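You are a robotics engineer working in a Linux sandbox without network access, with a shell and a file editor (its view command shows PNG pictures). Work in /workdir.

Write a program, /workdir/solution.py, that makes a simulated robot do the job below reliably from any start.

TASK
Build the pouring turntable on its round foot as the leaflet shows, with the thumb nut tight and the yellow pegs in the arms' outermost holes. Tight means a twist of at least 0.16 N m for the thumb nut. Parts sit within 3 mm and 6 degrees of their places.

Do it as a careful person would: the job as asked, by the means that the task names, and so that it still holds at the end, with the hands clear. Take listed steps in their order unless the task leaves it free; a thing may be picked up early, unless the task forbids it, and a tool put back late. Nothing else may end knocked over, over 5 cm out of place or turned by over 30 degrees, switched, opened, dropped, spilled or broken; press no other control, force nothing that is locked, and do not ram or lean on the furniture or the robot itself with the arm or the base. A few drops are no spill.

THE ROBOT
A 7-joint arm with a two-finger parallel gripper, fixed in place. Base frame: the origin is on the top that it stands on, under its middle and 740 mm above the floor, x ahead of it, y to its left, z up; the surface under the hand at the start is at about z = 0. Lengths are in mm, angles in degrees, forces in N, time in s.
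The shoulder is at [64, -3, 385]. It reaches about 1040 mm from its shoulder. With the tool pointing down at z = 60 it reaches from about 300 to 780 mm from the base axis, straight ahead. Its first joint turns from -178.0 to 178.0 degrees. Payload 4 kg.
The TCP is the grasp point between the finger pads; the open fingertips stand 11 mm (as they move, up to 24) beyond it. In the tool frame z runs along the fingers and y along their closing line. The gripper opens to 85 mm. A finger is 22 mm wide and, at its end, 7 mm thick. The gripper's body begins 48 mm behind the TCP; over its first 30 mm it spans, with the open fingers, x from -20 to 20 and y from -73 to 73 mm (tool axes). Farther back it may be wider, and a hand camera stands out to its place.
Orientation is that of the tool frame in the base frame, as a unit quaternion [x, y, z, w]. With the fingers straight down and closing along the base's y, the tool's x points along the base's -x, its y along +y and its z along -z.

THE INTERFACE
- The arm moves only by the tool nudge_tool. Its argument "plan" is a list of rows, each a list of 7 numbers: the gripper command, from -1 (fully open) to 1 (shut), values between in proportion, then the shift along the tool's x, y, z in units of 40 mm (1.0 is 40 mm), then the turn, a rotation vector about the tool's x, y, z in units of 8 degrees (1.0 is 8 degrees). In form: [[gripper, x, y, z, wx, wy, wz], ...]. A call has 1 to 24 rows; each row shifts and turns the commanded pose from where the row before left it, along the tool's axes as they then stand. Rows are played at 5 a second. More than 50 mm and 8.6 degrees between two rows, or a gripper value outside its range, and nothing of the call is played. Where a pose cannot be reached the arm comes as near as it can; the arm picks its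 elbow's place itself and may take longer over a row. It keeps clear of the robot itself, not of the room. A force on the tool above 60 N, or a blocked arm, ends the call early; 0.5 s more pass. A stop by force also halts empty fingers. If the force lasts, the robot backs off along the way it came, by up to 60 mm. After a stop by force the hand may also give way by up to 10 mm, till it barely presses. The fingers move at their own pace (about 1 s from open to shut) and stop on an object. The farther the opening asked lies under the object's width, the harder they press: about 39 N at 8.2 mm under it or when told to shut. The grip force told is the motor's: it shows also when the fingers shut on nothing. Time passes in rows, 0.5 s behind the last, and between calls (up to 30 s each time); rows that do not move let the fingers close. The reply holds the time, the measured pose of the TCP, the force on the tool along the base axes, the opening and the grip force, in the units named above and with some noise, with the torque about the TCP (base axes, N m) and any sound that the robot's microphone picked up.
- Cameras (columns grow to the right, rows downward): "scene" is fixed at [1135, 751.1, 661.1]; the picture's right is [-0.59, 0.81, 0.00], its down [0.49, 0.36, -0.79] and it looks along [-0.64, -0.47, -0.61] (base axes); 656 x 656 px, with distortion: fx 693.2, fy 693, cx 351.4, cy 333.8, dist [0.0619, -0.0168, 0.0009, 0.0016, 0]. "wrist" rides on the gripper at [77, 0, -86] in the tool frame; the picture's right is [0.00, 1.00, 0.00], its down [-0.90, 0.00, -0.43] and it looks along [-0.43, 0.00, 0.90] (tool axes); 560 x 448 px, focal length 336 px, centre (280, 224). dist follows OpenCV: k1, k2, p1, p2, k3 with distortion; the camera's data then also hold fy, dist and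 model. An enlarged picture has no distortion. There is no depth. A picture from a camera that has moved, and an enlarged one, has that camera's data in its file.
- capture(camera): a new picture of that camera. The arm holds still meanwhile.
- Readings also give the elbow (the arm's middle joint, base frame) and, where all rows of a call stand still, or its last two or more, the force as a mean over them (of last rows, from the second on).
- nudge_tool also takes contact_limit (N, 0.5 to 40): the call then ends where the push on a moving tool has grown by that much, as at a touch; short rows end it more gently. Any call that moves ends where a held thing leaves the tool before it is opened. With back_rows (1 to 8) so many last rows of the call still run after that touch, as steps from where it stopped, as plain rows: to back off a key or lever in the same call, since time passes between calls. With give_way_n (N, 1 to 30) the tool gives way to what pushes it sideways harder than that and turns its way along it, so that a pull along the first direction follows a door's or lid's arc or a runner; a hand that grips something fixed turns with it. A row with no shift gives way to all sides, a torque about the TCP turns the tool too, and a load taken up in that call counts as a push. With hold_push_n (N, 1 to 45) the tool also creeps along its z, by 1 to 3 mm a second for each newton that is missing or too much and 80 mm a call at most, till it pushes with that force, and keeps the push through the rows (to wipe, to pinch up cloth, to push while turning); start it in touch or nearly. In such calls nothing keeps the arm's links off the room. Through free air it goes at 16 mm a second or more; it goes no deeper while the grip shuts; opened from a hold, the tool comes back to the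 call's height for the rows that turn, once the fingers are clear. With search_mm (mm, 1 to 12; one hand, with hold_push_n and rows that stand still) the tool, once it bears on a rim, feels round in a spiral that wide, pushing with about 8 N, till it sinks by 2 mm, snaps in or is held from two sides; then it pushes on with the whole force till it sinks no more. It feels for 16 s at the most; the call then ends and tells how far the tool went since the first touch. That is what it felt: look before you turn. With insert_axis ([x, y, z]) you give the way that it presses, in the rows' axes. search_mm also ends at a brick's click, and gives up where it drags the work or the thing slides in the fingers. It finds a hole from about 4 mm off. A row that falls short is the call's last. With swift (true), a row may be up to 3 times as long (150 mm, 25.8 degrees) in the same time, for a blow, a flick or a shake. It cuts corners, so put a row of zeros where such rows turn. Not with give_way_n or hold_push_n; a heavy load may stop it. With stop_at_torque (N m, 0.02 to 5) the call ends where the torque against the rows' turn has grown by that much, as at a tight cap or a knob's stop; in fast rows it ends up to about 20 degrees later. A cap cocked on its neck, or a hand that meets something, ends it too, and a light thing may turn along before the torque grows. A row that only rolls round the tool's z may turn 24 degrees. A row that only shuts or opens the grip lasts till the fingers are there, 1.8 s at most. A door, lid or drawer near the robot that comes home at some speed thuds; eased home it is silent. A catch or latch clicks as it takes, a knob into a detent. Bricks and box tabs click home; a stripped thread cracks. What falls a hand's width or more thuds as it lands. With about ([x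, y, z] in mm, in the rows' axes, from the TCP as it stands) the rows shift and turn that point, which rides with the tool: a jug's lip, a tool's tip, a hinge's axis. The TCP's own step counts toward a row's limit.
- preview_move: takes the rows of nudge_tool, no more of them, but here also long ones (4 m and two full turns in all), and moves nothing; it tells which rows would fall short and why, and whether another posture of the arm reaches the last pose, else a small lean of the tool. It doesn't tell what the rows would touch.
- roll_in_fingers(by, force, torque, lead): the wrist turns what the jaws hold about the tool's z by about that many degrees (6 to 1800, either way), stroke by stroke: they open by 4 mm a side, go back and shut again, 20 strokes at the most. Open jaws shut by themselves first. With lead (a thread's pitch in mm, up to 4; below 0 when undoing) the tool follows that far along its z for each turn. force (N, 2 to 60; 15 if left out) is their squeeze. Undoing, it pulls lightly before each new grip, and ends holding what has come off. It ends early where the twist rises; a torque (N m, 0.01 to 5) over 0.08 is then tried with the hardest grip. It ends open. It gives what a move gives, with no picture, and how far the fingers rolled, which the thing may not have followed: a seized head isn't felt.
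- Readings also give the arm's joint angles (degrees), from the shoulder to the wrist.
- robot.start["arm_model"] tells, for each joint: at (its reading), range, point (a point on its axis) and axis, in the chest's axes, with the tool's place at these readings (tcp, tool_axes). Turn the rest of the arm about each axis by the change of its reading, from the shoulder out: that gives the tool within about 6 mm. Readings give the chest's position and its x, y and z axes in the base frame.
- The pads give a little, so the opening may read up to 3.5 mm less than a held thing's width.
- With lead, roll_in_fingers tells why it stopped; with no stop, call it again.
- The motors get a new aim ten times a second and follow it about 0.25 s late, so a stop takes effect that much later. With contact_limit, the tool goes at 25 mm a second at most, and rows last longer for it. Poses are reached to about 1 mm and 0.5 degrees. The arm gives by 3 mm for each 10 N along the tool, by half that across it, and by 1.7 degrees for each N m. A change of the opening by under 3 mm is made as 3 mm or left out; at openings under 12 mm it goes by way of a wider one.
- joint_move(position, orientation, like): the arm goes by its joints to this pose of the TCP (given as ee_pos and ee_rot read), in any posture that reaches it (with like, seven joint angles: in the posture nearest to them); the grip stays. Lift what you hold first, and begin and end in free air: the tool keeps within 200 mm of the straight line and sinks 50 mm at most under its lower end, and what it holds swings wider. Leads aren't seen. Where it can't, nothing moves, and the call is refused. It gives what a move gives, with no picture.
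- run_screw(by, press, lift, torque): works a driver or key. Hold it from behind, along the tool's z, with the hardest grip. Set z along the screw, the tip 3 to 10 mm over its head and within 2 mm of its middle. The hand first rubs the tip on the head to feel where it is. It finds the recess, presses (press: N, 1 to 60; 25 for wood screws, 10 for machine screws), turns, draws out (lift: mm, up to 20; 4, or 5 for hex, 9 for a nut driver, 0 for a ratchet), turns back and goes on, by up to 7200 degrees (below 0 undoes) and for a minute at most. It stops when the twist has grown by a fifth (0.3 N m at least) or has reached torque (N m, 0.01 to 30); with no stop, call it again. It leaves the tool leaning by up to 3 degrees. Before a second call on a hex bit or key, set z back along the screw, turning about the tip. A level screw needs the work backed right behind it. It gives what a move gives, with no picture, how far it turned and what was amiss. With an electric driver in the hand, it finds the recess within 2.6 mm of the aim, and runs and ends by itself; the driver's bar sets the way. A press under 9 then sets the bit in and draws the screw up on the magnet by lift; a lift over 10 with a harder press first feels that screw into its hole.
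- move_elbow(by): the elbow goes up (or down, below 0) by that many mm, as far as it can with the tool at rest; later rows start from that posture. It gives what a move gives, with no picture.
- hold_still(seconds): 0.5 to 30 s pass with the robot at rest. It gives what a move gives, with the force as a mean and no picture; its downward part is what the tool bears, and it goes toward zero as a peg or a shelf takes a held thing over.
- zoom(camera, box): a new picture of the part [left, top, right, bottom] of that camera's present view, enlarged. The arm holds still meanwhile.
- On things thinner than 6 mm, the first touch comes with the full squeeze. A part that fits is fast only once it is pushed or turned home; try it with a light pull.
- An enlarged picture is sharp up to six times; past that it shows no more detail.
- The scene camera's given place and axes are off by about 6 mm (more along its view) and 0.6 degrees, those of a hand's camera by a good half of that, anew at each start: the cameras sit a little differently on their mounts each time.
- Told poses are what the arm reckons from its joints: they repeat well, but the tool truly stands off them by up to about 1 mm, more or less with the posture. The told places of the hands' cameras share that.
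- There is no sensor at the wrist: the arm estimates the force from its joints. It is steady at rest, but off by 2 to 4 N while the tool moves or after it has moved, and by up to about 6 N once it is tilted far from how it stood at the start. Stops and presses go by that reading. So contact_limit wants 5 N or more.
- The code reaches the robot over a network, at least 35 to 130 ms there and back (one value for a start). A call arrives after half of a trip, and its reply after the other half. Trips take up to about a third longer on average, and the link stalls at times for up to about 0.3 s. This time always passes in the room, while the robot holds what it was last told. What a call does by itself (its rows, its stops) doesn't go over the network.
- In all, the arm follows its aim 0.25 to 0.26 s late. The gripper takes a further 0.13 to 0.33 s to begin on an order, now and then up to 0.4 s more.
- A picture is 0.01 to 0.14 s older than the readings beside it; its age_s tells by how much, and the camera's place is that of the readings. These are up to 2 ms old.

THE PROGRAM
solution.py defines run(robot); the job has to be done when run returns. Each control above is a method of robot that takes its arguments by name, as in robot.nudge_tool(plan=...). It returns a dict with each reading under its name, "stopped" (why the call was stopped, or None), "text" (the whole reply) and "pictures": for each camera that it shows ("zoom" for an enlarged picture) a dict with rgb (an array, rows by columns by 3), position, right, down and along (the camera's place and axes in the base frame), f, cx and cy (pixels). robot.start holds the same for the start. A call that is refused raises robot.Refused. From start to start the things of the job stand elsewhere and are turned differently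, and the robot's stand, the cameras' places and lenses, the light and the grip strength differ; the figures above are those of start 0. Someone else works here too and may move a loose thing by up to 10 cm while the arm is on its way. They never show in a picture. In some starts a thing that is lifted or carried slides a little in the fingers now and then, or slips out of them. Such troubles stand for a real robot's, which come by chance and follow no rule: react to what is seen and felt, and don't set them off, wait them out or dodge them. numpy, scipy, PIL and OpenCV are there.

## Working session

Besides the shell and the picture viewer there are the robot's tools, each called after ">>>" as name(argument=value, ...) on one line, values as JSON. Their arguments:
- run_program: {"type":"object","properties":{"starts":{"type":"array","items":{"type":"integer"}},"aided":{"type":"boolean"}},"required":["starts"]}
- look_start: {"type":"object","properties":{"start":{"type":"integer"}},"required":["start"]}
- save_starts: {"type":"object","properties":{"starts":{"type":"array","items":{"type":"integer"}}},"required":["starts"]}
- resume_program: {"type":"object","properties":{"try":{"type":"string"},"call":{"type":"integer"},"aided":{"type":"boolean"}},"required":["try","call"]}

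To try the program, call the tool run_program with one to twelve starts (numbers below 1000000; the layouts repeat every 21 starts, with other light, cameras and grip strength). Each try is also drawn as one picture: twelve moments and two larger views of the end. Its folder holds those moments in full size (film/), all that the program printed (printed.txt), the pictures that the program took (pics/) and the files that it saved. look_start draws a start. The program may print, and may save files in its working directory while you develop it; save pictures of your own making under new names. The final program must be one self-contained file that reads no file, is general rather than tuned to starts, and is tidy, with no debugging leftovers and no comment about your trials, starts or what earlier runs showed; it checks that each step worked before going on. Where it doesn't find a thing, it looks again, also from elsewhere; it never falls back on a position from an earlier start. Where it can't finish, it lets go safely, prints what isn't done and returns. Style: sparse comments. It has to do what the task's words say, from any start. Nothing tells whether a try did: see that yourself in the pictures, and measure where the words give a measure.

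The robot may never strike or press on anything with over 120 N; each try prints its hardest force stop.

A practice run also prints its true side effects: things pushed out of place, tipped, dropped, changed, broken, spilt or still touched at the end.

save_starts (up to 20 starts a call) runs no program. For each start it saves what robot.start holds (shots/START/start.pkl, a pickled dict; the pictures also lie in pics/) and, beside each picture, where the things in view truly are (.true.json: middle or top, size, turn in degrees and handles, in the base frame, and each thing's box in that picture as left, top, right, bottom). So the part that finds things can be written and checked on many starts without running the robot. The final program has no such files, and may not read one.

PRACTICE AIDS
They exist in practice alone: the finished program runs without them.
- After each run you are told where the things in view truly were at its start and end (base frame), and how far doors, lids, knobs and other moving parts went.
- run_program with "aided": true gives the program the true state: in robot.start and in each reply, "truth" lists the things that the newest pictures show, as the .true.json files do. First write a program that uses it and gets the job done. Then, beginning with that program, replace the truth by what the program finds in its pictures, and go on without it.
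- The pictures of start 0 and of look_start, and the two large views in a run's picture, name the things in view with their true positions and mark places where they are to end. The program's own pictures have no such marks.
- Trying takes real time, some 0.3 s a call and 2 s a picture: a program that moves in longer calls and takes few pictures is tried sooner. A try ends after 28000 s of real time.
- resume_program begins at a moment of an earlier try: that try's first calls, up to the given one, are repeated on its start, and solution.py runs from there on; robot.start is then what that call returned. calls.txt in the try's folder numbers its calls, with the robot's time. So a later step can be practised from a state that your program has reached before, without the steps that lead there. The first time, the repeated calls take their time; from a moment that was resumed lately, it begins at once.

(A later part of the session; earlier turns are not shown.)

>>> run_program(starts=[30,31,32,33,34,35,36,37,38,39,40,42])

```text
start 30: the program ran to its end; ended at 567 s after 268 calls; force stops 0; side effects: none; picture: runs/034_start30/film.png
truly, at the start (base frame, mm): turntable foot middle [412.0, 269.0, 52.0], turned 156.0 degrees; brass spacer middle [235.0, 393.0, 15.0], turned 171.0 degrees; thrust bearing middle [224.0, 324.0, 15.0], turned 171.0 degrees; turntable hub middle [210.0, 235.0, 27.0], turned -169.0 degrees; drip guard middle [83.0, 260.0, 16.0], turned -179.0 degrees; short turntable arm middle [749.0, 315.0, 15.0], turned -90.0 degrees; long turntable arm middle [829.0, 315.0, 15.0], turned -90.0 degrees; steel washer middle [150.0, 411.0, 19.0], turned 171.0 degrees; canvas peg middle [654.0, 405.0, 34.0], turned -180.0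 degrees; canvas peg middle [654.0, 345.0, 34.0], turned -180.0 degrees; canvas peg middle [654.0, 285.0, 34.0], turned -180.0 degrees; canvas peg middle [655.0, 225.0, 34.0], turned -180.0 degrees; thumb nut middle [65.0, 409.0, 16.0], turned 171.0 degrees; parts board middle [136.0, 307.0, 9.0], turned 171.0 degrees
truly, at the end (base frame, mm): turntable foot middle [412.0, 269.0, 52.0], turned 156.0 degrees; drip guard middle [412.0, 269.0, 68.0], turned 172.0 degrees; short turntable arm middle [412.0, 269.0, 81.0], turned -97.0 degrees; long turntable arm middle [412.0, 269.0, 81.0], turned 172.0 degrees; steel washer middle [412.0, 269.0, 89.0], turned 157.0 degrees; canvas peg middle [523.0, 254.0, 98.0], turned 176.0 degrees; canvas peg middle [301.0, 284.0, 98.0], turned -161.0 degrees; canvas peg middle [424.0, 355.0, 98.0], turned -161.0 degrees; canvas peg middle [401.0, 184.0, 98.0], turned -172.0 degrees; thumb nut middle [412.0, 269.0, 99.0], turned 156.0 degrees; turntable leaflet middle [467.0, 0.0, 133.0], turned -177.0 degrees; parts board middle [739.0, 315.0, 12.0], turned -180.0 degrees
drip guard: the drip guard is not where it was seen
The turntable is built.

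start 31: the program ran to its end; ended at 556 s after 255 calls; force stops 0; side effects: none; picture: runs/034_start31/film.png
truly, at the start (base frame, mm): turntable foot middle [469.0, 253.0, 52.0], turned 177.0 degrees; brass spacer middle [236.0, 394.0, 15.0], turned 171.0 degrees; thrust bearing middle [226.0, 325.0, 15.0], turned 171.0 degrees; turntable hub middle [212.0, 236.0, 27.0], turned -169.0 degrees; drip guard middle [84.0, 261.0, 16.0], turned -179.0 degrees; short turntable arm middle [778.0, 255.0, 15.0], turned -90.0 degrees; long turntable arm middle [858.0, 255.0, 15.0], turned -90.0 degrees; steel washer middle [151.0, 412.0, 19.0], turned 171.0 degrees; canvas peg middle [682.0, 344.0, 34.0], turned -180.0 degrees; canvas peg middle [682.0, 284.0, 34.0], turned -180.0 degrees; canvas peg middle [683.0, 224.0, 34.0], turned -180.0 degrees; canvas peg middle [683.0, 164.0, 34.0], turned -180.0 degrees; thumb nut middle [67.0, 410.0, 16.0], turned 171.0 degrees; parts board middle [137.0, 308.0, 9.0], turned 171.0 degrees
truly, at the end (base frame, mm): turntable foot middle [469.0, 253.0, 52.0], turned 177.0 degrees; drip guard middle [470.0, 253.0, 68.0], turned 167.0 degrees; short turntable arm middle [469.0, 253.0, 81.0], turned -103.0 degrees; long turntable arm middle [470.0, 253.0, 81.0], turned 167.0 degrees; steel washer middle [469.0, 254.0, 89.0], turned 152.0 degrees; canvas peg middle [579.0, 229.0, 98.0], turned 175.0 degrees; canvas peg middle [361.0, 277.0, 98.0], turned -162.0 degrees; canvas peg middle [488.0, 338.0, 98.0], turned -162.0 degrees; canvas peg middle [451.0, 169.0, 98.0], turned -172.0 degrees; thumb nut middle [469.0, 253.0, 99.0], turned 147.0 degrees; parts board middle [767.0, 255.0, 12.0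], turned -180.0 degrees; turntable leaflet middle [466.0, -65.0, 133.0], turned 172.0 degrees
The turntable is built.

start 32: the program ran to its end; ended at 646 s after 326 calls; force stops 0; side effects: none; picture: runs/034_start32/film.png
truly, at the start (base frame, mm): turntable foot middle [405.0, 224.0, 52.0], turned 176.0 degrees; brass spacer middle [227.0, 409.0, 15.0], turned 178.0 degrees; thrust bearing middle [224.0, 339.0, 15.0], turned 178.0 degrees; turntable hub middle [220.0, 249.0, 27.0], turned -162.0 degrees; drip guard middle [90.0, 260.0, 16.0], turned -172.0 degrees; short turntable arm middle [752.0, 322.0, 15.0], turned -85.0 degrees; long turntable arm middle [831.0, 328.0, 15.0], turned -85.0 degrees; steel washer middle [140.0, 418.0, 19.0], turned 178.0 degrees; canvas peg middle [650.0, 404.0, 34.0], turned -175.0 degrees; canvas peg middle [655.0, 344.0, 34.0], turned -175.0 degrees; canvas peg middle [659.0, 285.0, 34.0], turned -175.0 degrees; canvas peg middle [664.0, 225.0, 34.0], turned -175.0 degrees; thumb nut middle [57.0, 406.0, 16.0], turned 178.0 degrees; turntable leaflet middle [495.0, -26.0, 133.0], turned 175.0 degrees
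truly, at the end (base frame, mm): turntable foot middle [405.0, 224.0, 52.0], turned 176.0 degrees; drip guard middle [406.0, 224.0, 68.0], turned 158.0 degrees; short turntable arm middle [406.0, 224.0, 81.0], turned -112.0 degrees; long turntable arm middle [406.0, 224.0, 81.0], turned 158.0 degrees; steel washer middle [406.0, 224.0, 89.0], turned 150.0 degrees; canvas peg middle [510.0, 182.0, 98.0], turned 172.0 degrees; canvas peg middle [439.0, 304.0, 98.0], turned -168.0 degrees; canvas peg middle [302.0, 266.0, 98.0], turned -154.0 degrees; canvas peg middle [374.0, 144.0, 98.0], turned -170.0 degrees; thumb nut middle [405.0, 224.0, 99.0], turned 83.0 degrees; turntable leaflet middle [495.0, -26.0, 133.0], turned 175.0 degrees; parts board middle [742.0, 321.0, 12.0], turned -175.0 degrees
brass spacer: the hand did not get there (stopped in row 8: the held thing left the tool; the commanded pose is now the measured one)
brass spacer: the fingers met something beside the brass spacer
thrust bearing: the hand did not get there (stopped in row 4: the held thing left the tool; the commanded pose is now the measured one)
The turntable is built.

start 33: the program ran to its end; ended at 555 s after 255 calls; force stops 0; side effects: none; picture: runs/034_start33/film.png
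truly, at the start (base frame, mm): turntable foot middle [436.0, 264.0, 52.0], turned 149.0 degrees; brass spacer middle [242.0, 386.0, 15.0], turned 171.0 degrees; thrust bearing middle [232.0, 317.0, 15.0], turned 171.0 degrees; turntable hub middle [218.0, 228.0, 27.0], turned -169.0 degrees; drip guard middle [91.0, 252.0, 16.0], turned -179.0 degrees; short turntable arm middle [746.0, 307.0, 15.0], turned -95.0 degrees; long turntable arm middle [825.0, 300.0, 15.0], turned -95.0 degrees; steel washer middle [157.0, 404.0, 19.0], turned 171.0 degrees; canvas peg middle [658.0, 404.0, 34.0], turned 175.0 degrees; canvas peg middle [653.0, 344.0, 34.0], turned 175.0 degrees; canvas peg middle [649.0, 284.0, 34.0], turned 175.0 degrees; canvas peg middle [644.0, 224.0, 34.0], turned 175.0 degrees; thumb nut middle [73.0, 401.0, 16.0], turned 171.0 degrees; parts board middle [143.0, 300.0, 9.0], turned 171.0 degrees
truly, at the end (base frame, mm): turntable foot middle [436.0, 264.0, 52.0], turned 149.0 degrees; drip guard middle [436.0, 263.0, 68.0], turned 170.0 degrees; short turntable arm middle [437.0, 263.0, 81.0], turned -100.0 degrees; long turntable arm middle [437.0, 264.0, 81.0], turned 170.0 degrees; steel washer middle [436.0, 264.0, 89.0], turned 155.0 degrees; canvas peg middle [548.0, 245.0, 98.0], turned 167.0 degrees; canvas peg middle [327.0, 282.0, 98.0], turned -169.0 degrees; canvas peg middle [451.0, 348.0, 98.0], turned -169.0 degrees; canvas peg middle [422.0, 178.0, 98.0], turned 180.0 degrees; thumb nut middle [436.0, 264.0, 99.0], turned 151.0 degrees; parts board middle [736.0, 307.0, 12.0], turned 175.0 degrees; turntable leaflet middle [435.0, -65.0, 133.0], turned -174.0 degrees
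The turntable is built.

start 34: the program ran to its end; ended at 544 s after 256 calls; force stops 0; side effects: none; picture: runs/034_start34/film.png
truly, at the start (base frame, mm): turntable foot middle [462.0, 256.0, 52.0], turned 151.0 degrees; brass spacer middle [242.0, 399.0, 15.0], turned 171.0 degrees; thrust bearing middle [231.0, 330.0, 15.0], turned 171.0 degrees; turntable hub middle [218.0, 241.0, 27.0], turned -169.0 degrees; drip guard middle [90.0, 265.0, 16.0], turned -179.0 degrees; short turntable arm middle [782.0, 252.0, 15.0], turned -85.0 degrees; long turntable arm middle [861.0, 258.0, 15.0], turned -85.0 degrees; steel washer middle [156.0, 417.0, 19.0], turned 171.0 degrees; canvas peg middle [680.0, 334.0, 34.0], turned -175.0 degrees; canvas peg middle [684.0, 274.0, 34.0], turned -175.0 degrees; canvas peg middle [689.0, 215.0, 34.0], turned -175.0 degrees; canvas peg middle [694.0, 155.0, 34.0], turned -175.0 degrees; thumb nut middle [72.0, 415.0, 16.0], turned 171.0 degrees; turntable leaflet middle [445.0, -62.0, 133.0], turned -178.0 degrees
truly, at the end (base frame, mm): turntable foot middle [462.0, 256.0, 52.0], turned 151.0 degrees; drip guard middle [463.0, 256.0, 68.0], turned 167.0 degrees; short turntable arm middle [463.0, 256.0, 81.0], turned -103.0 degrees; long turntable arm middle [463.0, 256.0, 81.0], turned 167.0 degrees; steel washer middle [462.0, 256.0, 89.0], turned 152.0 degrees; canvas peg middle [354.0, 282.0, 98.0], turned -160.0 degrees; canvas peg middle [572.0, 230.0, 98.0], turned -175.0 degrees; canvas peg middle [443.0, 172.0, 98.0], turned -178.0 degrees; canvas peg middle [483.0, 341.0, 98.0], turned -150.0 degrees; thumb nut middle [462.0, 256.0, 99.0], turned 136.0 degrees; parts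 board middle [771.0, 251.0, 12.0], turned -175.0 degrees; turntable leaflet middle [445.0, -62.0, 133.0], turned -178.0 degrees
The turntable is built.

start 35: the program ran to its end; ended at 554 s after 263 calls; force stops 0; side effects: none; picture: runs/034_start35/film.png
truly, at the start (base frame, mm): turntable foot middle [413.0, 251.0, 52.0], turned -161.0 degrees; brass spacer middle [238.0, 416.0, 15.0], turned -180.0 degrees; thrust bearing middle [238.0, 346.0, 15.0], turned -180.0 degrees; turntable hub middle [238.0, 256.0, 27.0], turned -160.0 degrees; drip guard middle [108.0, 261.0, 16.0], turned -170.0 degrees; short turntable arm middle [759.0, 255.0, 15.0], turned -94.0 degrees; long turntable arm middle [839.0, 249.0, 15.0], turned -94.0 degrees; steel washer middle [151.0, 421.0, 19.0], turned -180.0 degrees; canvas peg middle [671.0, 351.0, 34.0], turned 176.0 degrees; canvas peg middle [667.0, 291.0, 34.0], turned 176.0 degrees; canvas peg middle [663.0, 231.0, 34.0], turned 176.0 degrees; canvas peg middle [659.0, 171.0, 34.0], turned 176.0 degrees; thumb nut middle [68.0, 406.0, 16.0], turned -180.0 degrees; parts board middle [153.0, 316.0, 9.0], turned -180.0 degrees
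truly, at the end (base frame, mm): turntable foot middle [413.0, 251.0, 52.0], turned -162.0 degrees; drip guard middle [413.0, 252.0, 68.0], turned 170.0 degrees; short turntable arm middle [413.0, 252.0, 81.0], turned -100.0 degrees; long turntable arm middle [413.0, 252.0, 81.0], turned 170.0 degrees; steel washer middle [413.0, 251.0, 89.0], turned 155.0 degrees; canvas peg middle [523.0, 233.0, 98.0], turned 172.0 degrees; canvas peg middle [303.0, 271.0, 98.0], turned -161.0 degrees; canvas peg middle [428.0, 337.0, 98.0], turned -162.0 degrees; canvas peg middle [399.0, 167.0, 98.0], turned -174.0 degrees; thumb nut middle [413.0, 251.0, 99.0], turned 135.0 degrees; parts board middle [749.0, 256.0, 12.0], turned 176.0 degrees; turntable leaflet middle [408.0, -50.0, 133.0], turned -178.0 degrees
The turntable is built.

start 36: the program ran to its end; ended at 1671 s after 753 calls; force stops 0; side effects: none; picture: runs/034_start36/film.png
truly, at the start (base frame, mm): turntable foot middle [466.0, 225.0, 52.0], turned 173.0 degrees; brass spacer middle [257.0, 396.0, 15.0], turned 172.0 degrees; thrust bearing middle [247.0, 327.0, 15.0], turned 172.0 degrees; turntable hub middle [235.0, 238.0, 27.0], turned -168.0 degrees; drip guard middle [107.0, 260.0, 16.0], turned -178.0 degrees; short turntable arm middle [783.0, 282.0, 15.0], turned -80.0 degrees; long turntable arm middle [862.0, 296.0, 15.0], turned -80.0 degrees; steel washer middle [171.0, 413.0, 19.0], turned 172.0 degrees; canvas peg middle [674.0, 354.0, 34.0], turned -170.0 degrees; canvas peg middle [684.0, 295.0, 34.0], turned -170.0 degrees; canvas peg middle [695.0, 236.0, 34.0], turned -170.0 degrees; canvas peg middle [706.0, 177.0, 34.0], turned -170.0 degrees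; thumb nut middle [87.0, 409.0, 16.0], turned 172.0 degrees; parts board middle [159.0, 309.0, 9.0], turned 172.0 degrees
truly, at the end (base frame, mm): turntable foot middle [466.0, 225.0, 52.0], turned 173.0 degrees; turntable hub middle [466.0, 225.0, 69.0], turned -123.0 degrees; drip guard middle [466.0, 225.0, 68.0], turned 148.0 degrees; short turntable arm middle [467.0, 225.0, 81.0], turned -123.0 degrees; long turntable arm middle [466.0, 227.0, 89.0], turned -33.0 degrees; steel washer middle [171.0, 413.0, 19.0], turned 172.0 degrees; canvas peg middle [674.0, 354.0, 34.0], turned -170.0 degrees; canvas peg middle [684.0, 295.0, 34.0], turned -170.0 degrees; canvas peg middle [695.0, 236.0, 34.0], turned -170.0 degrees; canvas peg middle [706.0, 177.0, 34.0], turned -170.0 degrees; thumb nut middle [87.0, 409.0, 16.0], turned 172.0 degrees; turntable leaflet middle [493.0, -71.0, 133.0], turned -165.0 degrees; parts board middle [159.0, 309.0, 9.0], turned 172.0 degrees; parts board middle [773.0, 280.0, 12.0], turned -170.0 degrees
long arm: the long arm did not go down
long arm: the long arm was not found
long arm: the long arm is not where it was seen
long arm: the fingers met something beside the long arm
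long arm: the fingers met something beside the long arm
Not done, still to be fitted: long arm, steel washer, thumb nut, peg, peg, peg, peg

start 37: the program ran to its end; ended at 551 s after 260 calls; force stops 0; side effects: none; picture: runs/034_start37/film.png
truly, at the start (base frame, mm): turntable foot middle [447.0, 201.0, 52.0], turned 159.0 degrees; brass spacer middle [246.0, 377.0, 15.0], turned 166.0 degrees; thrust bearing middle [230.0, 309.0, 15.0], turned 166.0 degrees; turntable hub middle [208.0, 222.0, 27.0], turned -174.0 degrees; drip guard middle [83.0, 257.0, 16.0], turned 176.0 degrees; short turntable arm middle [752.0, 269.0, 15.0], turned -82.0 degrees; long turntable arm middle [831.0, 280.0, 15.0], turned -82.0 degrees; steel washer middle [163.0, 403.0, 19.0], turned 166.0 degrees; canvas peg middle [646.0, 346.0, 34.0], turned -172.0 degrees; canvas peg middle [654.0, 286.0, 34.0], turned -172.0 degrees; canvas peg middle [662.0, 227.0, 34.0], turned -172.0 degrees; canvas peg middle [670.0, 167.0, 34.0], turned -172.0 degrees; thumb nut middle [78.0, 408.0, 16.0], turned 166.0 degrees; turntable leaflet middle [455.0, -40.0, 133.0], turned -175.0 degrees
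truly, at the end (base frame, mm): turntable foot middle [447.0, 201.0, 52.0], turned 159.0 degrees; drip guard middle [447.0, 201.0, 68.0], turned 163.0 degrees; short turntable arm middle [447.0, 201.0, 81.0], turned -107.0 degrees; long turntable arm middle [447.0, 201.0, 81.0], turned 163.0 degrees; steel washer middle [447.0, 201.0, 89.0], turned 146.0 degrees; canvas peg middle [341.0, 235.0, 98.0], turned -164.0 degrees; canvas peg middle [554.0, 168.0, 98.0], turned -180.0 degrees; canvas peg middle [422.0, 119.0, 98.0], turned -175.0 degrees; canvas peg middle [473.0, 284.0, 98.0], turned -153.0 degrees; thumb nut middle [447.0, 201.0, 99.0], turned 128.0 degrees; turntable leaflet middle [455.0, -40.0, 133.0], turned -175.0 degrees; parts board middle [742.0, 268.0, 12.0], turned -172.0 degrees
The turntable is built.

start 38: the program ran to its end; ended at 607 s after 283 calls; force stops 0; side effects: none; picture: runs/034_start38/film.png
truly, at the start (base frame, mm): turntable foot middle [435.0, 223.0, 52.0], turned 172.0 degrees; brass spacer middle [267.0, 424.0, 15.0], turned -179.0 degrees; thrust bearing middle [268.0, 354.0, 15.0], turned -179.0 degrees; turntable hub middle [270.0, 264.0, 27.0], turned -159.0 degrees; drip guard middle [140.0, 266.0, 16.0], turned -169.0 degrees; short turntable arm middle [739.0, 257.0, 15.0], turned -80.0 degrees; long turntable arm middle [818.0, 271.0, 15.0], turned -80.0 degrees; steel washer middle [180.0, 427.0, 19.0], turned -179.0 degrees; canvas peg middle [630.0, 329.0, 34.0], turned -170.0 degrees; canvas peg middle [641.0, 270.0, 34.0], turned -170.0 degrees; canvas peg middle [651.0, 211.0, 34.0], turned -170.0 degrees; canvas peg middle [662.0, 152.0, 34.0], turned -170.0 degrees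; thumb nut middle [97.0, 410.0, 16.0], turned -179.0 degrees; turntable leaflet middle [428.0, -75.0, 133.0], turned -174.0 degrees; parts board middle [730.0, 255.0, 12.0], turned -170.0 degrees
truly, at the end (base frame, mm): turntable foot middle [435.0, 223.0, 52.0], turned 172.0 degrees; drip guard middle [435.0, 223.0, 68.0], turned 166.0 degrees; short turntable arm middle [435.0, 224.0, 81.0], turned -104.0 degrees; long turntable arm middle [435.0, 224.0, 81.0], turned 166.0 degrees; steel washer middle [435.0, 223.0, 89.0], turned 150.0 degrees; canvas peg middle [544.0, 196.0, 98.0], turned -179.0 degrees; canvas peg middle [327.0, 251.0, 98.0], turned -148.0 degrees; canvas peg middle [414.0, 140.0, 98.0], turned -168.0 degrees; canvas peg middle [457.0, 308.0, 98.0], turned -146.0 degrees; thumb nut middle [435.0, 223.0, 99.0], turned 133.0 degrees; parts board middle [730.0, 255.0, 12.0], turned -170.0 degrees; turntable leaflet middle [428.0, -75.0, 133.0], turned -174.0 degrees; parts board middle [184.0, 322.0, 9.0], turned -179.0 degrees
long arm: the hand did not get there (stopped in row 4: the held thing left the tool; the commanded pose is now the measured one)
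The turntable is built.

start 39: the program ran to its end; ended at 565 s after 263 calls; force stops 0; side effects: none; picture: runs/034_start39/film.png
truly, at the start (base frame, mm): turntable foot middle [413.0, 253.0, 52.0], turned 155.0 degrees; brass spacer middle [227.0, 408.0, 15.0], turned 178.0 degrees; thrust bearing middle [225.0, 338.0, 15.0], turned 178.0 degrees; turntable hub middle [222.0, 249.0, 27.0], turned -162.0 degrees; drip guard middle [92.0, 258.0, 16.0], turned -172.0 degrees; short turntable arm middle [756.0, 269.0, 15.0], turned -96.0 degrees; long turntable arm middle [836.0, 260.0, 15.0], turned -96.0 degrees; steel washer middle [140.0, 416.0, 19.0], turned 178.0 degrees; canvas peg middle [672.0, 368.0, 34.0], turned 174.0 degrees; canvas peg middle [665.0, 309.0, 34.0], turned 174.0 degrees; canvas peg middle [659.0, 249.0, 34.0], turned 174.0 degrees; canvas peg middle [652.0, 189.0, 34.0], turned 174.0 degrees; thumb nut middle [57.0, 404.0, 16.0], turned 178.0 degrees; turntable leaflet middle [382.0, -41.0, 133.0], turned -172.0 degrees; parts board middle [747.0, 270.0, 12.0], turned 174.0 degrees
truly, at the end (base frame, mm): turntable foot middle [413.0, 253.0, 52.0], turned 155.0 degrees; drip guard middle [414.0, 253.0, 68.0], turned 161.0 degrees; short turntable arm middle [414.0, 254.0, 81.0], turned -108.0 degrees; long turntable arm middle [414.0, 254.0, 81.0], turned 161.0 degrees; steel washer middle [413.0, 253.0, 89.0], turned 156.0 degrees; canvas peg middle [520.0, 218.0, 98.0], turned 168.0 degrees; canvas peg middle [308.0, 289.0, 98.0], turned -164.0 degrees; canvas peg middle [441.0, 336.0, 98.0], turned -166.0 degrees; canvas peg middle [387.0, 172.0, 98.0], turned -176.0 degrees; thumb nut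 middle [413.0, 253.0, 99.0], turned 125.0 degrees; parts board middle [747.0, 270.0, 12.0], turned 174.0 degrees; turntable leaflet middle [382.0, -41.0, 133.0], turned -172.0 degrees
The turntable is built.

start 40: the program ran to its end; ended at 597 s after 275 calls; force stops 0; side effects: none; picture: runs/034_start40/film.png
truly, at the start (base frame, mm): turntable foot middle [434.0, 231.0, 52.0], turned -171.0 degrees; brass spacer middle [209.0, 412.0, 15.0], turned 180.0 degrees; thrust bearing middle [209.0, 342.0, 15.0], turned 180.0 degrees; turntable hub middle [209.0, 252.0, 27.0], turned -160.0 degrees; drip guard middle [79.0, 257.0, 16.0], turned -170.0 degrees; short turntable arm middle [749.0, 277.0, 15.0], turned -83.0 degrees; long turntable arm middle [829.0, 287.0, 15.0], turned -83.0 degrees; steel washer middle [122.0, 417.0, 19.0], turned 180.0 degrees; canvas peg middle [645.0, 356.0, 34.0], turned -173.0 degrees; canvas peg middle [652.0, 296.0, 34.0], turned -173.0 degrees; canvas peg middle [659.0, 237.0, 34.0], turned -173.0 degrees; canvas peg middle [665.0, 177.0, 34.0], turned -173.0 degrees; thumb nut middle [39.0, 403.0, 16.0], turned 180.0 degrees; turntable leaflet middle [416.0, -70.0, 133.0], turned -167.0 degrees
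truly, at the end (base frame, mm): turntable foot middle [434.0, 231.0, 52.0], turned -171.0 degrees; drip guard middle [435.0, 232.0, 68.0], turned 166.0 degrees; short turntable arm middle [435.0, 232.0, 81.0], turned -104.0 degrees; long turntable arm middle [435.0, 232.0, 81.0], turned 166.0 degrees; steel washer middle [434.0, 231.0, 89.0], turned 151.0 degrees; canvas peg middle [456.0, 316.0, 98.0], turned -166.0 degrees; canvas peg middle [414.0, 148.0, 98.0], turned -177.0 degrees; canvas peg middle [327.0, 259.0, 98.0], turned -150.0 degrees; canvas peg middle [544.0, 204.0, 98.0], turned -166.0 degrees; thumb nut middle [434.0, 231.0, 99.0], turned 151.0 degrees; parts board middle [740.0, 276.0, 12.0], turned -173.0 degrees; turntable leaflet middle [416.0, -70.0, 133.0], turned -167.0 degrees
brass spacer: the brass spacer is not where it was seen
The turntable is built.

start 42: the program ran to its end; ended at 535 s after 253 calls; force stops 0; side effects: none; picture: runs/034_start42/film.png
truly, at the start (base frame, mm): turntable foot middle [437.0, 211.0, 52.0], turned 170.0 degrees; brass spacer middle [273.0, 385.0, 15.0], turned 171.0 degrees; thrust bearing middle [262.0, 316.0, 15.0], turned 171.0 degrees; turntable hub middle [248.0, 227.0, 27.0], turned -169.0 degrees; drip guard middle [121.0, 251.0, 16.0], turned -179.0 degrees; short turntable arm middle [774.0, 273.0, 15.0], turned -74.0 degrees; long turntable arm middle [851.0, 295.0, 15.0], turned -74.0 degrees; steel washer middle [188.0, 403.0, 19.0], turned 171.0 degrees; canvas peg middle [658.0, 334.0, 34.0], turned -164.0 degrees; canvas peg middle [674.0, 277.0, 34.0], turned -164.0 degrees; canvas peg middle [690.0, 219.0, 34.0], turned -164.0 degrees; canvas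 peg middle [707.0, 161.0, 34.0], turned -164.0 degrees; thumb nut middle [103.0, 401.0, 16.0], turned 171.0 degrees; parts board middle [174.0, 299.0, 9.0], turned 171.0 degrees
truly, at the end (base frame, mm): turntable foot middle [437.0, 211.0, 52.0], turned 170.0 degrees; drip guard middle [436.0, 212.0, 68.0], turned 165.0 degrees; short turntable arm middle [437.0, 212.0, 81.0], turned -105.0 degrees; long turntable arm middle [437.0, 211.0, 81.0], turned 165.0 degrees; steel washer middle [436.0, 211.0, 89.0], turned 148.0 degrees; canvas peg middle [545.0, 181.0, 98.0], turned -173.0 degrees; canvas peg middle [329.0, 241.0, 98.0], turned -146.0 degrees; canvas peg middle [414.0, 128.0, 98.0], turned -164.0 degrees; canvas peg middle [460.0, 295.0, 98.0], turned -133.0 degrees; thumb nut middle [437.0, 211.0, 99.0], turned 154.0 degrees; parts board middle [764.0, 270.0, 12.0], turned -164.0 degrees; turntable leaflet middle [389.0, -65.0, 133.0], turned -175.0 degrees
The turntable is built.
```

```bash
cd /workdir; grep -nE '^\*|PRINT' runs/034_start36/log.txt | sed -n 1,140p | cut -c1-230
```

```text
2:* ==== install brass spacer state_0.pkl t 0.0
41:* calibration [ -4.68  -0.94  -9.85  -0.22  -0.08   0.04 465.49 227.66 103.97] [ 0.   0.1  0.3 -0.1  0.4  0.  -0.4 -0.7 -0.2  0.4  0.1 -0.3]
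44:* leaflet [503.51  30.44   0.  ] 14.666666984558107 0.7900771498680115
61:* picked brass spacer 22.8 [-0.2  -0.42  0.42] lean 0.0 bend 20.4 part [256.5 398.5  21.1] room 90.4 held lean 0
72:* held brass spacer expected [ 0.51  0.   14.61] moved [ 0.62 -0.09 -0.37] [ 0. -0. -0.] 0.99
79:* down brass spacer 0 left [-0.01 -0.1   6.45] short 7.8
88:* placed brass spacer [-0.35 -0.35  0.59] 0.82 [0.64 0.85 0.98]
89:* ==== install thrust bearing state_1.pkl t 48.0
106:* picked thrust bearing 34.3 [-0.43  0.29 -0.03] lean 0.0 bend 10.0 part [247.9 328.9  20.1] room 46.8 held lean 0
117:* held thrust bearing expected [-0.01  0.   14.21] moved [ 0.36 -0.11 -0.25] [ 0. -0. -0.] 1.0
124:* down thrust bearing 0 left [ 0.67  0.23 47.54] short 0
127:* down thrust bearing 1 left [ 0.53 -0.29  0.04] short 0
136:* placed thrust bearing [ 0.06 -0.3   0.29] 0.83 [0.64 0.94 0.9 ]
137:* ==== install hub state_2.pkl t 77.2
154:* picked hub 17.8 [-0.44  0.03  0.63] lean 7.0 bend 9.2 part [234.8 239.9  45.9] room 76.5 held lean 7
165:* held hub expected [-1.95 -0.    5.02] moved [ 1.48 -0.09  0.38] [-0.   -0.    1.35] 0.98
172:* down hub 0 left [ 0.12  0.41 -0.5 ] short 0
181:* placed hub [ 0.33 -0.26 -0.22] 0.91 [0.86 0.87 0.99 0.85 1.  ]
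182:* ==== install drip guard state_3.pkl t 104.0
199:* picked drip guard 39.9 [0.17 0.14 0.74] lean 9.5 bend 9.2 part [107.2 261.6  23. ] room 19.3 held lean 9
211:* held drip guard expected [-1.6   0.   14.04] moved [ 2.1  -0.14 -0.68] [ 0.   -0.    0.34] 0.99
218:* shank [ 0.42 -0.03  0.1 ] 0.15
222:* down drip guard 0 left [ 0.26 -0.52 26.84] short 0
225:* down drip guard 0 left [0.06 0.18 0.14] short 0
254:* placed drip guard [ 0.03 -0.15  0.97] 0.54 [0.63 0.16 0.82]
255:* ==== install short arm state_4.pkl t 139.3
272:* picked short arm 32.9 [-0.43  0.44  1.26] lean 10.0 bend 61.5 part [784.9 285.4  20.9] room 9.2 held lean 10
283:* held short arm expected [31.75  1.04 15.82] moved [ 0.69 -0.58 -0.34] [-1.13 -0.67  0.01] 0.85
290:* shank [-0.17 -0.53  0.11] -1.1
294:* down short arm 0 left [-0.06 -0.42 12.91] short 0
297:* down short arm 0 left [ 0.04  0.28 12.61] short 0
300:* down short arm 1 left [-0.36  0.18 11.61] short 0
303:* down short arm 1 left [-0.46 -0.12  0.41] short 0
326:* placed short arm [ 0.53 -0.12  0.55] 0.59 [0.54 1.   1.   0.19 0.12 0.78  nan 0.5 ]
327:* ==== install long arm state_5.pkl t 183.3
350:* picked long arm 32.9 [-0.67  0.35  0.48] lean 7.0 bend 65.3 part [768.8 282.3  20.9] room 2.4 held lean 7
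361:* held long arm expected [31.62  0.72 14.93] moved [ 0.34 -0.39 -0.65] [-0.53 -0.38  0.  ] 0.98
368:* shank [ 0.22 -0.42 -0.02] -0.04
372:* down long arm 0 left [ 0.5  -0.49 10.64] short 0
375:* down long arm 0 left [-0.2   0.01  6.44] short 0
378:* down long arm 1 left [0.3  0.51 5.94] short 0
381:* down long arm 1 left [1.2  0.61 4.54] short 0
384:* down long arm 2 left [1.46 1.03 4.54] short 0
387:* down long arm 2 left [1.26 1.43 4.04] short 0
390:* down long arm 3 left [1.55 1.52 3.94] short 0
393:* down long arm 3 left [1.65 0.82 3.64] short 0
396:* down long arm 4 left [1.94 0.82 4.14] short 0
399:* down long arm 4 left [1.34 0.92 3.64] short 0
402:* down long arm 5 left [1.46 0.71 7.04] short 0
405:* down long arm 5 left [1.36 0.71 4.04] short 0
408:* down long arm 6 left [0.87 0.92 7.14] short 0
411:* down long arm 6 left [1.17 0.72 4.34] short 0
414:* down long arm 7 left [1.02 0.57 4.04] short 0
417:* down long arm 7 left [1.02 0.27 3.64] short 0
418:PRINT long arm: the long arm did not go down
437:* held long arm expected [31.96  0.33 14.28] moved [-3.32 -0.5  -0.9 ] [-2.54  7.33  0.05] 0.66
444:* shank [0.42 0.16 0.01] -6.65
448:* down long arm 0 left [ 0.02 -0.43  8.95] short 0
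451:* down long arm 0 left [-0.58  0.17  7.65] short 0
454:* down long arm 1 left [0.62 0.07 8.95] short 0
457:* down long arm 1 left [-0.28  0.97  2.65] short 0
480:* placed long arm [0.06 0.13 5.48] 0.55 [0.71 0.22 0.26 1.    nan  nan  nan]
488:* picked long arm 31.8 [-0.27  0.19 -0.24] lean 0.0 bend 34.8 part [466.  227.6  92.5] room -1.6 held lean 0
500:* held long arm expected [31.67 -0.   13.32] moved [ 1.98  0.07 -0.91] [ 1.5  -0.59 -0.08] 0.99
507:* shank [ 0.36  0.13 -0.08] -7.77
511:* down long arm 0 left [ 1.31  0.04 11.54] short 0
514:* down long arm 0 left [0.11 0.44 8.34] short 0
517:* down long arm 1 left [0.21 0.14 6.54] short 0
520:* down long arm 1 left [0.81 0.74 4.24] short 0
523:* down long arm 2 left [0.38 0.91 3.84] short 0
526:* down long arm 2 left [1.48 0.91 3.14] short 0
529:* down long arm 3 left [1.54 0.18 3.04] short 0
532:* down long arm 3 left [1.64 0.38 2.24] short 0
555:* placed long arm [-0.17 -0.3  20.61] 0.27 [0.55 0.03 0.24  nan  nan  nan  nan]
573:* fallen long arm v [55, 56] middle [734.7 249.7  15.3] tilt 6 toward -12 low 4.9 score 0.0 [0.09 0.08]
588:* flat [([468.0, 234.0, 99.0], 0.7), ([460.0, 223.0, 76.0], 0.69), ([480.0, 220.0, 76.0], 0.67), ([446.0, 193.0, 21.0], 0.53)]
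600:* fallen long arm v [60, 61] middle [465.5 233.9  91.2] tilt 2 toward 155 low 81.4 score 0.54 [0.51 0.56]
613:* fallen long arm v [63, 64] middle [466.4 233.4  87. ] tilt 6 toward -36 low 68.7 score 0.26 [0.49 0.26]
625:* fallen long arm v [66, 67] middle [483.7 225.6  93.2] tilt 11 toward 165 low 63.4 score 0.41 [0.46 0.5 ]
647:* flat [([453.0, 227.0, 76.0], 0.67), ([465.0, 236.0, 99.0], 0.64), ([470.0, 216.0, 76.0], 0.61), ([418.0, 209.0, 21.0], 0.57)]
658:* fallen long arm v [72, 73] middle [418.7 229.4  30.5] tilt 88 toward -129 low -52.9 score 0.06 [0.19 0.24]
671:* fallen long arm v [75, 76] middle [488.6 192.6  11.3] tilt 91 toward -107 low -78.7 score 0.05 [0.21 0.33]
686:* fallen long arm v [78, 79] middle [415.3 256.5  17.9] tilt 138 toward 156 low -71.2 score 0.09 [0.36 0.17]
709:* flat [([467.0, 233.0, 99.0], 0.82), ([461.0, 230.0, 76.0], 0.73), ([450.0, 221.0, 21.0], 0.53), ([502.0, 214.0, 21.0], 0.4)]
719:* fallen long arm v [84, 85] middle [515.5 207.6  71.1] tilt 84 toward 69 low 15.7 score 0.1 [0.34 0.1 ]
730:* fallen long arm v [87, 88] middle [407.8 259.2  34.3] tilt 108 toward 63 low 9.1 score 0.1 [0.14 0.4 ]
741:* fallen long arm v [90, 91] middle [540.1 168.3   0.8] tilt 49 toward 74 low -26.0 score 0.01 [0.13 0.15]
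764:* flat [([458.0, 237.0, 76.0], 0.84), ([465.0, 230.0, 99.0], 0.83), ([450.0, 219.0, 76.0], 0.68), ([478.0, 226.0, 76.0], 0.64)]
774:* fallen long arm v [96, 97] middle [396.4 255.5  51.5] tilt 97 toward -109 low 32.1 score 0.18 [0.2  0.26]
786:* fallen long arm v [99, 100] middle [452.4 204.5  -6.7] tilt 159 toward 152 low -57.7 score 0.02 [0.17 0.19]
797:* fallen long arm v [102, 103] middle [542.8 190.7  77.7] tilt 7 toward 11 low 59.0 score 0.07 [0.17 0.16]
798:PRINT long arm: the long arm was not found
822:* placed long arm [-0.09  0.09 -0.12] 0.33 [0.23 0.27 0.64 0.18 0.33  nan  nan]
837:* flat [([468.0, 233.0, 99.0], 0.71), ([461.0, 221.0, 76.0], 0.69), ([480.0, 219.0, 76.0], 0.66), ([445.0, 194.0, 21.0], 0.53)]
848:* fallen long arm v [109, 110] middle [465.2 232.7  91.3] tilt 4 toward 143 low 77.5 score 0.59 [0.57 0.6 ]
860:PRINT long arm: the long arm is not where it was seen
875:* fallen long arm v [113, 114] middle [466.6 231.   89.5] tilt 11 toward 167 low 58.9 score 0.93 [0.98 0.88]
885:PRINT long arm: the fingers met something beside the long arm
896:* fallen long arm v [116, 117] middle [466.5 231.7  89.8] tilt 11 toward 167 low 59.1 score 0.92 [0.98 0.87]
903:* picked long arm 31.8 [-0.92 -1.11  0.42] lean 22.0 bend 63.8 part [465.3 232.   95.6] room 7.2 held lean 33
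908:* set down long arm [-0.73 -0.8   2.95] [465.5 405.4  15. ] tilt 0 lean 33
920:* fallen long arm v [119, 120] middle [466.4 408.    6.6] tilt 0 toward -113 low 0.5 score 0.97 [0.95 1.  ]
930:* picked long arm 31.8 [0.43 0.2  0.03] lean 0.0 bend 37.6 part [466.4 407.5  12. ] room 22.9 held lean 0
941:* held long arm expected [31.59 -0.03 13.76] moved [2.38 0.15 0.23] [-0.15 -0.88  0.47] 0.99
948:* shank [ 0.63  0.24 -0.02] -9.9
952:* down long arm 0 left [ 0.5  -0.36 11.11] short 0
955:* down long arm 0 left [1.   1.04 2.61] short 0
978:* placed long arm [-0.01  0.23  9.29] 0.4 [0.2 0.1 0.9 nan nan nan nan]
986:* picked long arm 31.8 [0.2  0.23 0.25] lean 0.0 bend 35.2 part [466.6 226.8  96.3] room 2.3 held lean 0
1006:* held long arm expected [32.12  0.03 13.72] moved [ 5.98 -0.17  1.07] [ -0.97 -11.16   0.28] 0.93
1013:* shank [ 0.53  0.17 -0.02] -10.07
1017:* down long arm 0 left [ 0.77  0.08 11.05] short 0
1020:* down long arm 0 left [0.67 0.28 6.65] short 0
1023:* down long arm 1 left [-0.13 -0.22  6.25] short 0
1026:* down long arm 1 left [0.07 0.28 5.45] short 0
1029:* down long arm 2 left [0.83 0.39 5.55] short 0
1032:* down long arm 2 left [0.03 1.09 5.45] short 0
1035:* down long arm 3 left [0.41 0.4  8.55] short 0
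1038:* down long arm 3 left [0.91 1.5  5.65] short 0
1041:* down long arm 4 left [0.88 0.72 4.25] short 0
1044:* down long arm 4 left [ 0.18 -0.28  0.95] short 0
1068:* placed long arm [0.01 0.   4.38] 0.33 [0.57 0.18 0.5   nan 0.09  nan  nan]
1083:* flat [([465.0, 232.0, 99.0], 0.74), ([459.0, 219.0, 76.0], 0.71), ([476.0, 216.0, 76.0], 0.67), ([508.0, 189.0, 21.0], 0.54)]
1094:* fallen long arm v [135, 136] middle [464.4 227.7  85.9] tilt 14 toward 159 low 49.6 score 0.92 [0.96 0.89]
1101:* picked long arm 31.8 [-0.26 -0.29 -0.11] lean 22.0 bend 61.9 part [463.1 228.2  91.7] room 4.8 held lean 36
1106:* set down long arm [0.67 0.12 3.53] [467.1 406.4  15.7] tilt 0 lean 36
1118:* fallen long arm v [138, 139] middle [469.  408.    7.1] tilt 0 toward 178 low 0.7 score 0.98 [0.97 1.  ]
1128:* picked long arm 31.8 [ 0.79 -0.09  0.44] lean 0.0 bend 37.9 part [469.1 407.9  12. ] room 23.3 held lean 0
1139:* held long arm expected [31.19  0.01 14.07] moved [2.3  0.22 0.18] [-0.42 -0.84  0.01] 0.97
1146:* shank [ 0.31 -0.24  0.03] -13.95
1150:* down long arm 0 left [ 0.36 -0.44 10.92] short 0
1153:* down long arm 0 left [0.76 1.16 2.72] short 0
1176:* placed long arm [-0.02 -0.06 19.75] 0.39 [0.13 0.15 0.9   nan  nan  nan  nan]
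1188:* fallen long arm v [147, 148] middle [476.1 215.1 -19. ] tilt 43 toward 154 low -109.4 score 0.09 [0.25 0.15]
1204:* flat [([467.0, 232.0, 99.0], 0.72), ([459.0, 220.0, 76.0], 0.71), ([479.0, 218.0, 76.0], 0.69), ([443.0, 191.0, 21.0], 0.51)]
1215:* fallen long arm v [152, 153] middle [466.2 229.5  89.4] tilt 11 toward 161 low 58.6 score 0.94 [0.98 0.9 ]
1222:* picked long arm 31.8 [0.26 0.39 0.04] lean 22.0 bend 60.5 part [465.1 229.9  95.3] room 6.9 held lean 33
1227:* set down long arm [0.21 0.13 3.52] [466.8 406.4  15.4] tilt 0 lean 33
1239:* fallen long arm v [155, 156] middle [467.7 407.2   6.7] tilt 0 toward -114 low 0.6 score 0.99 [0.97 1.  ]
1249:* picked long arm 31.8 [ 0.1  -0.27  0.76] lean 0.0 bend 37.8 part [468.3 407.   12. ] room 22.1 held lean 0
```

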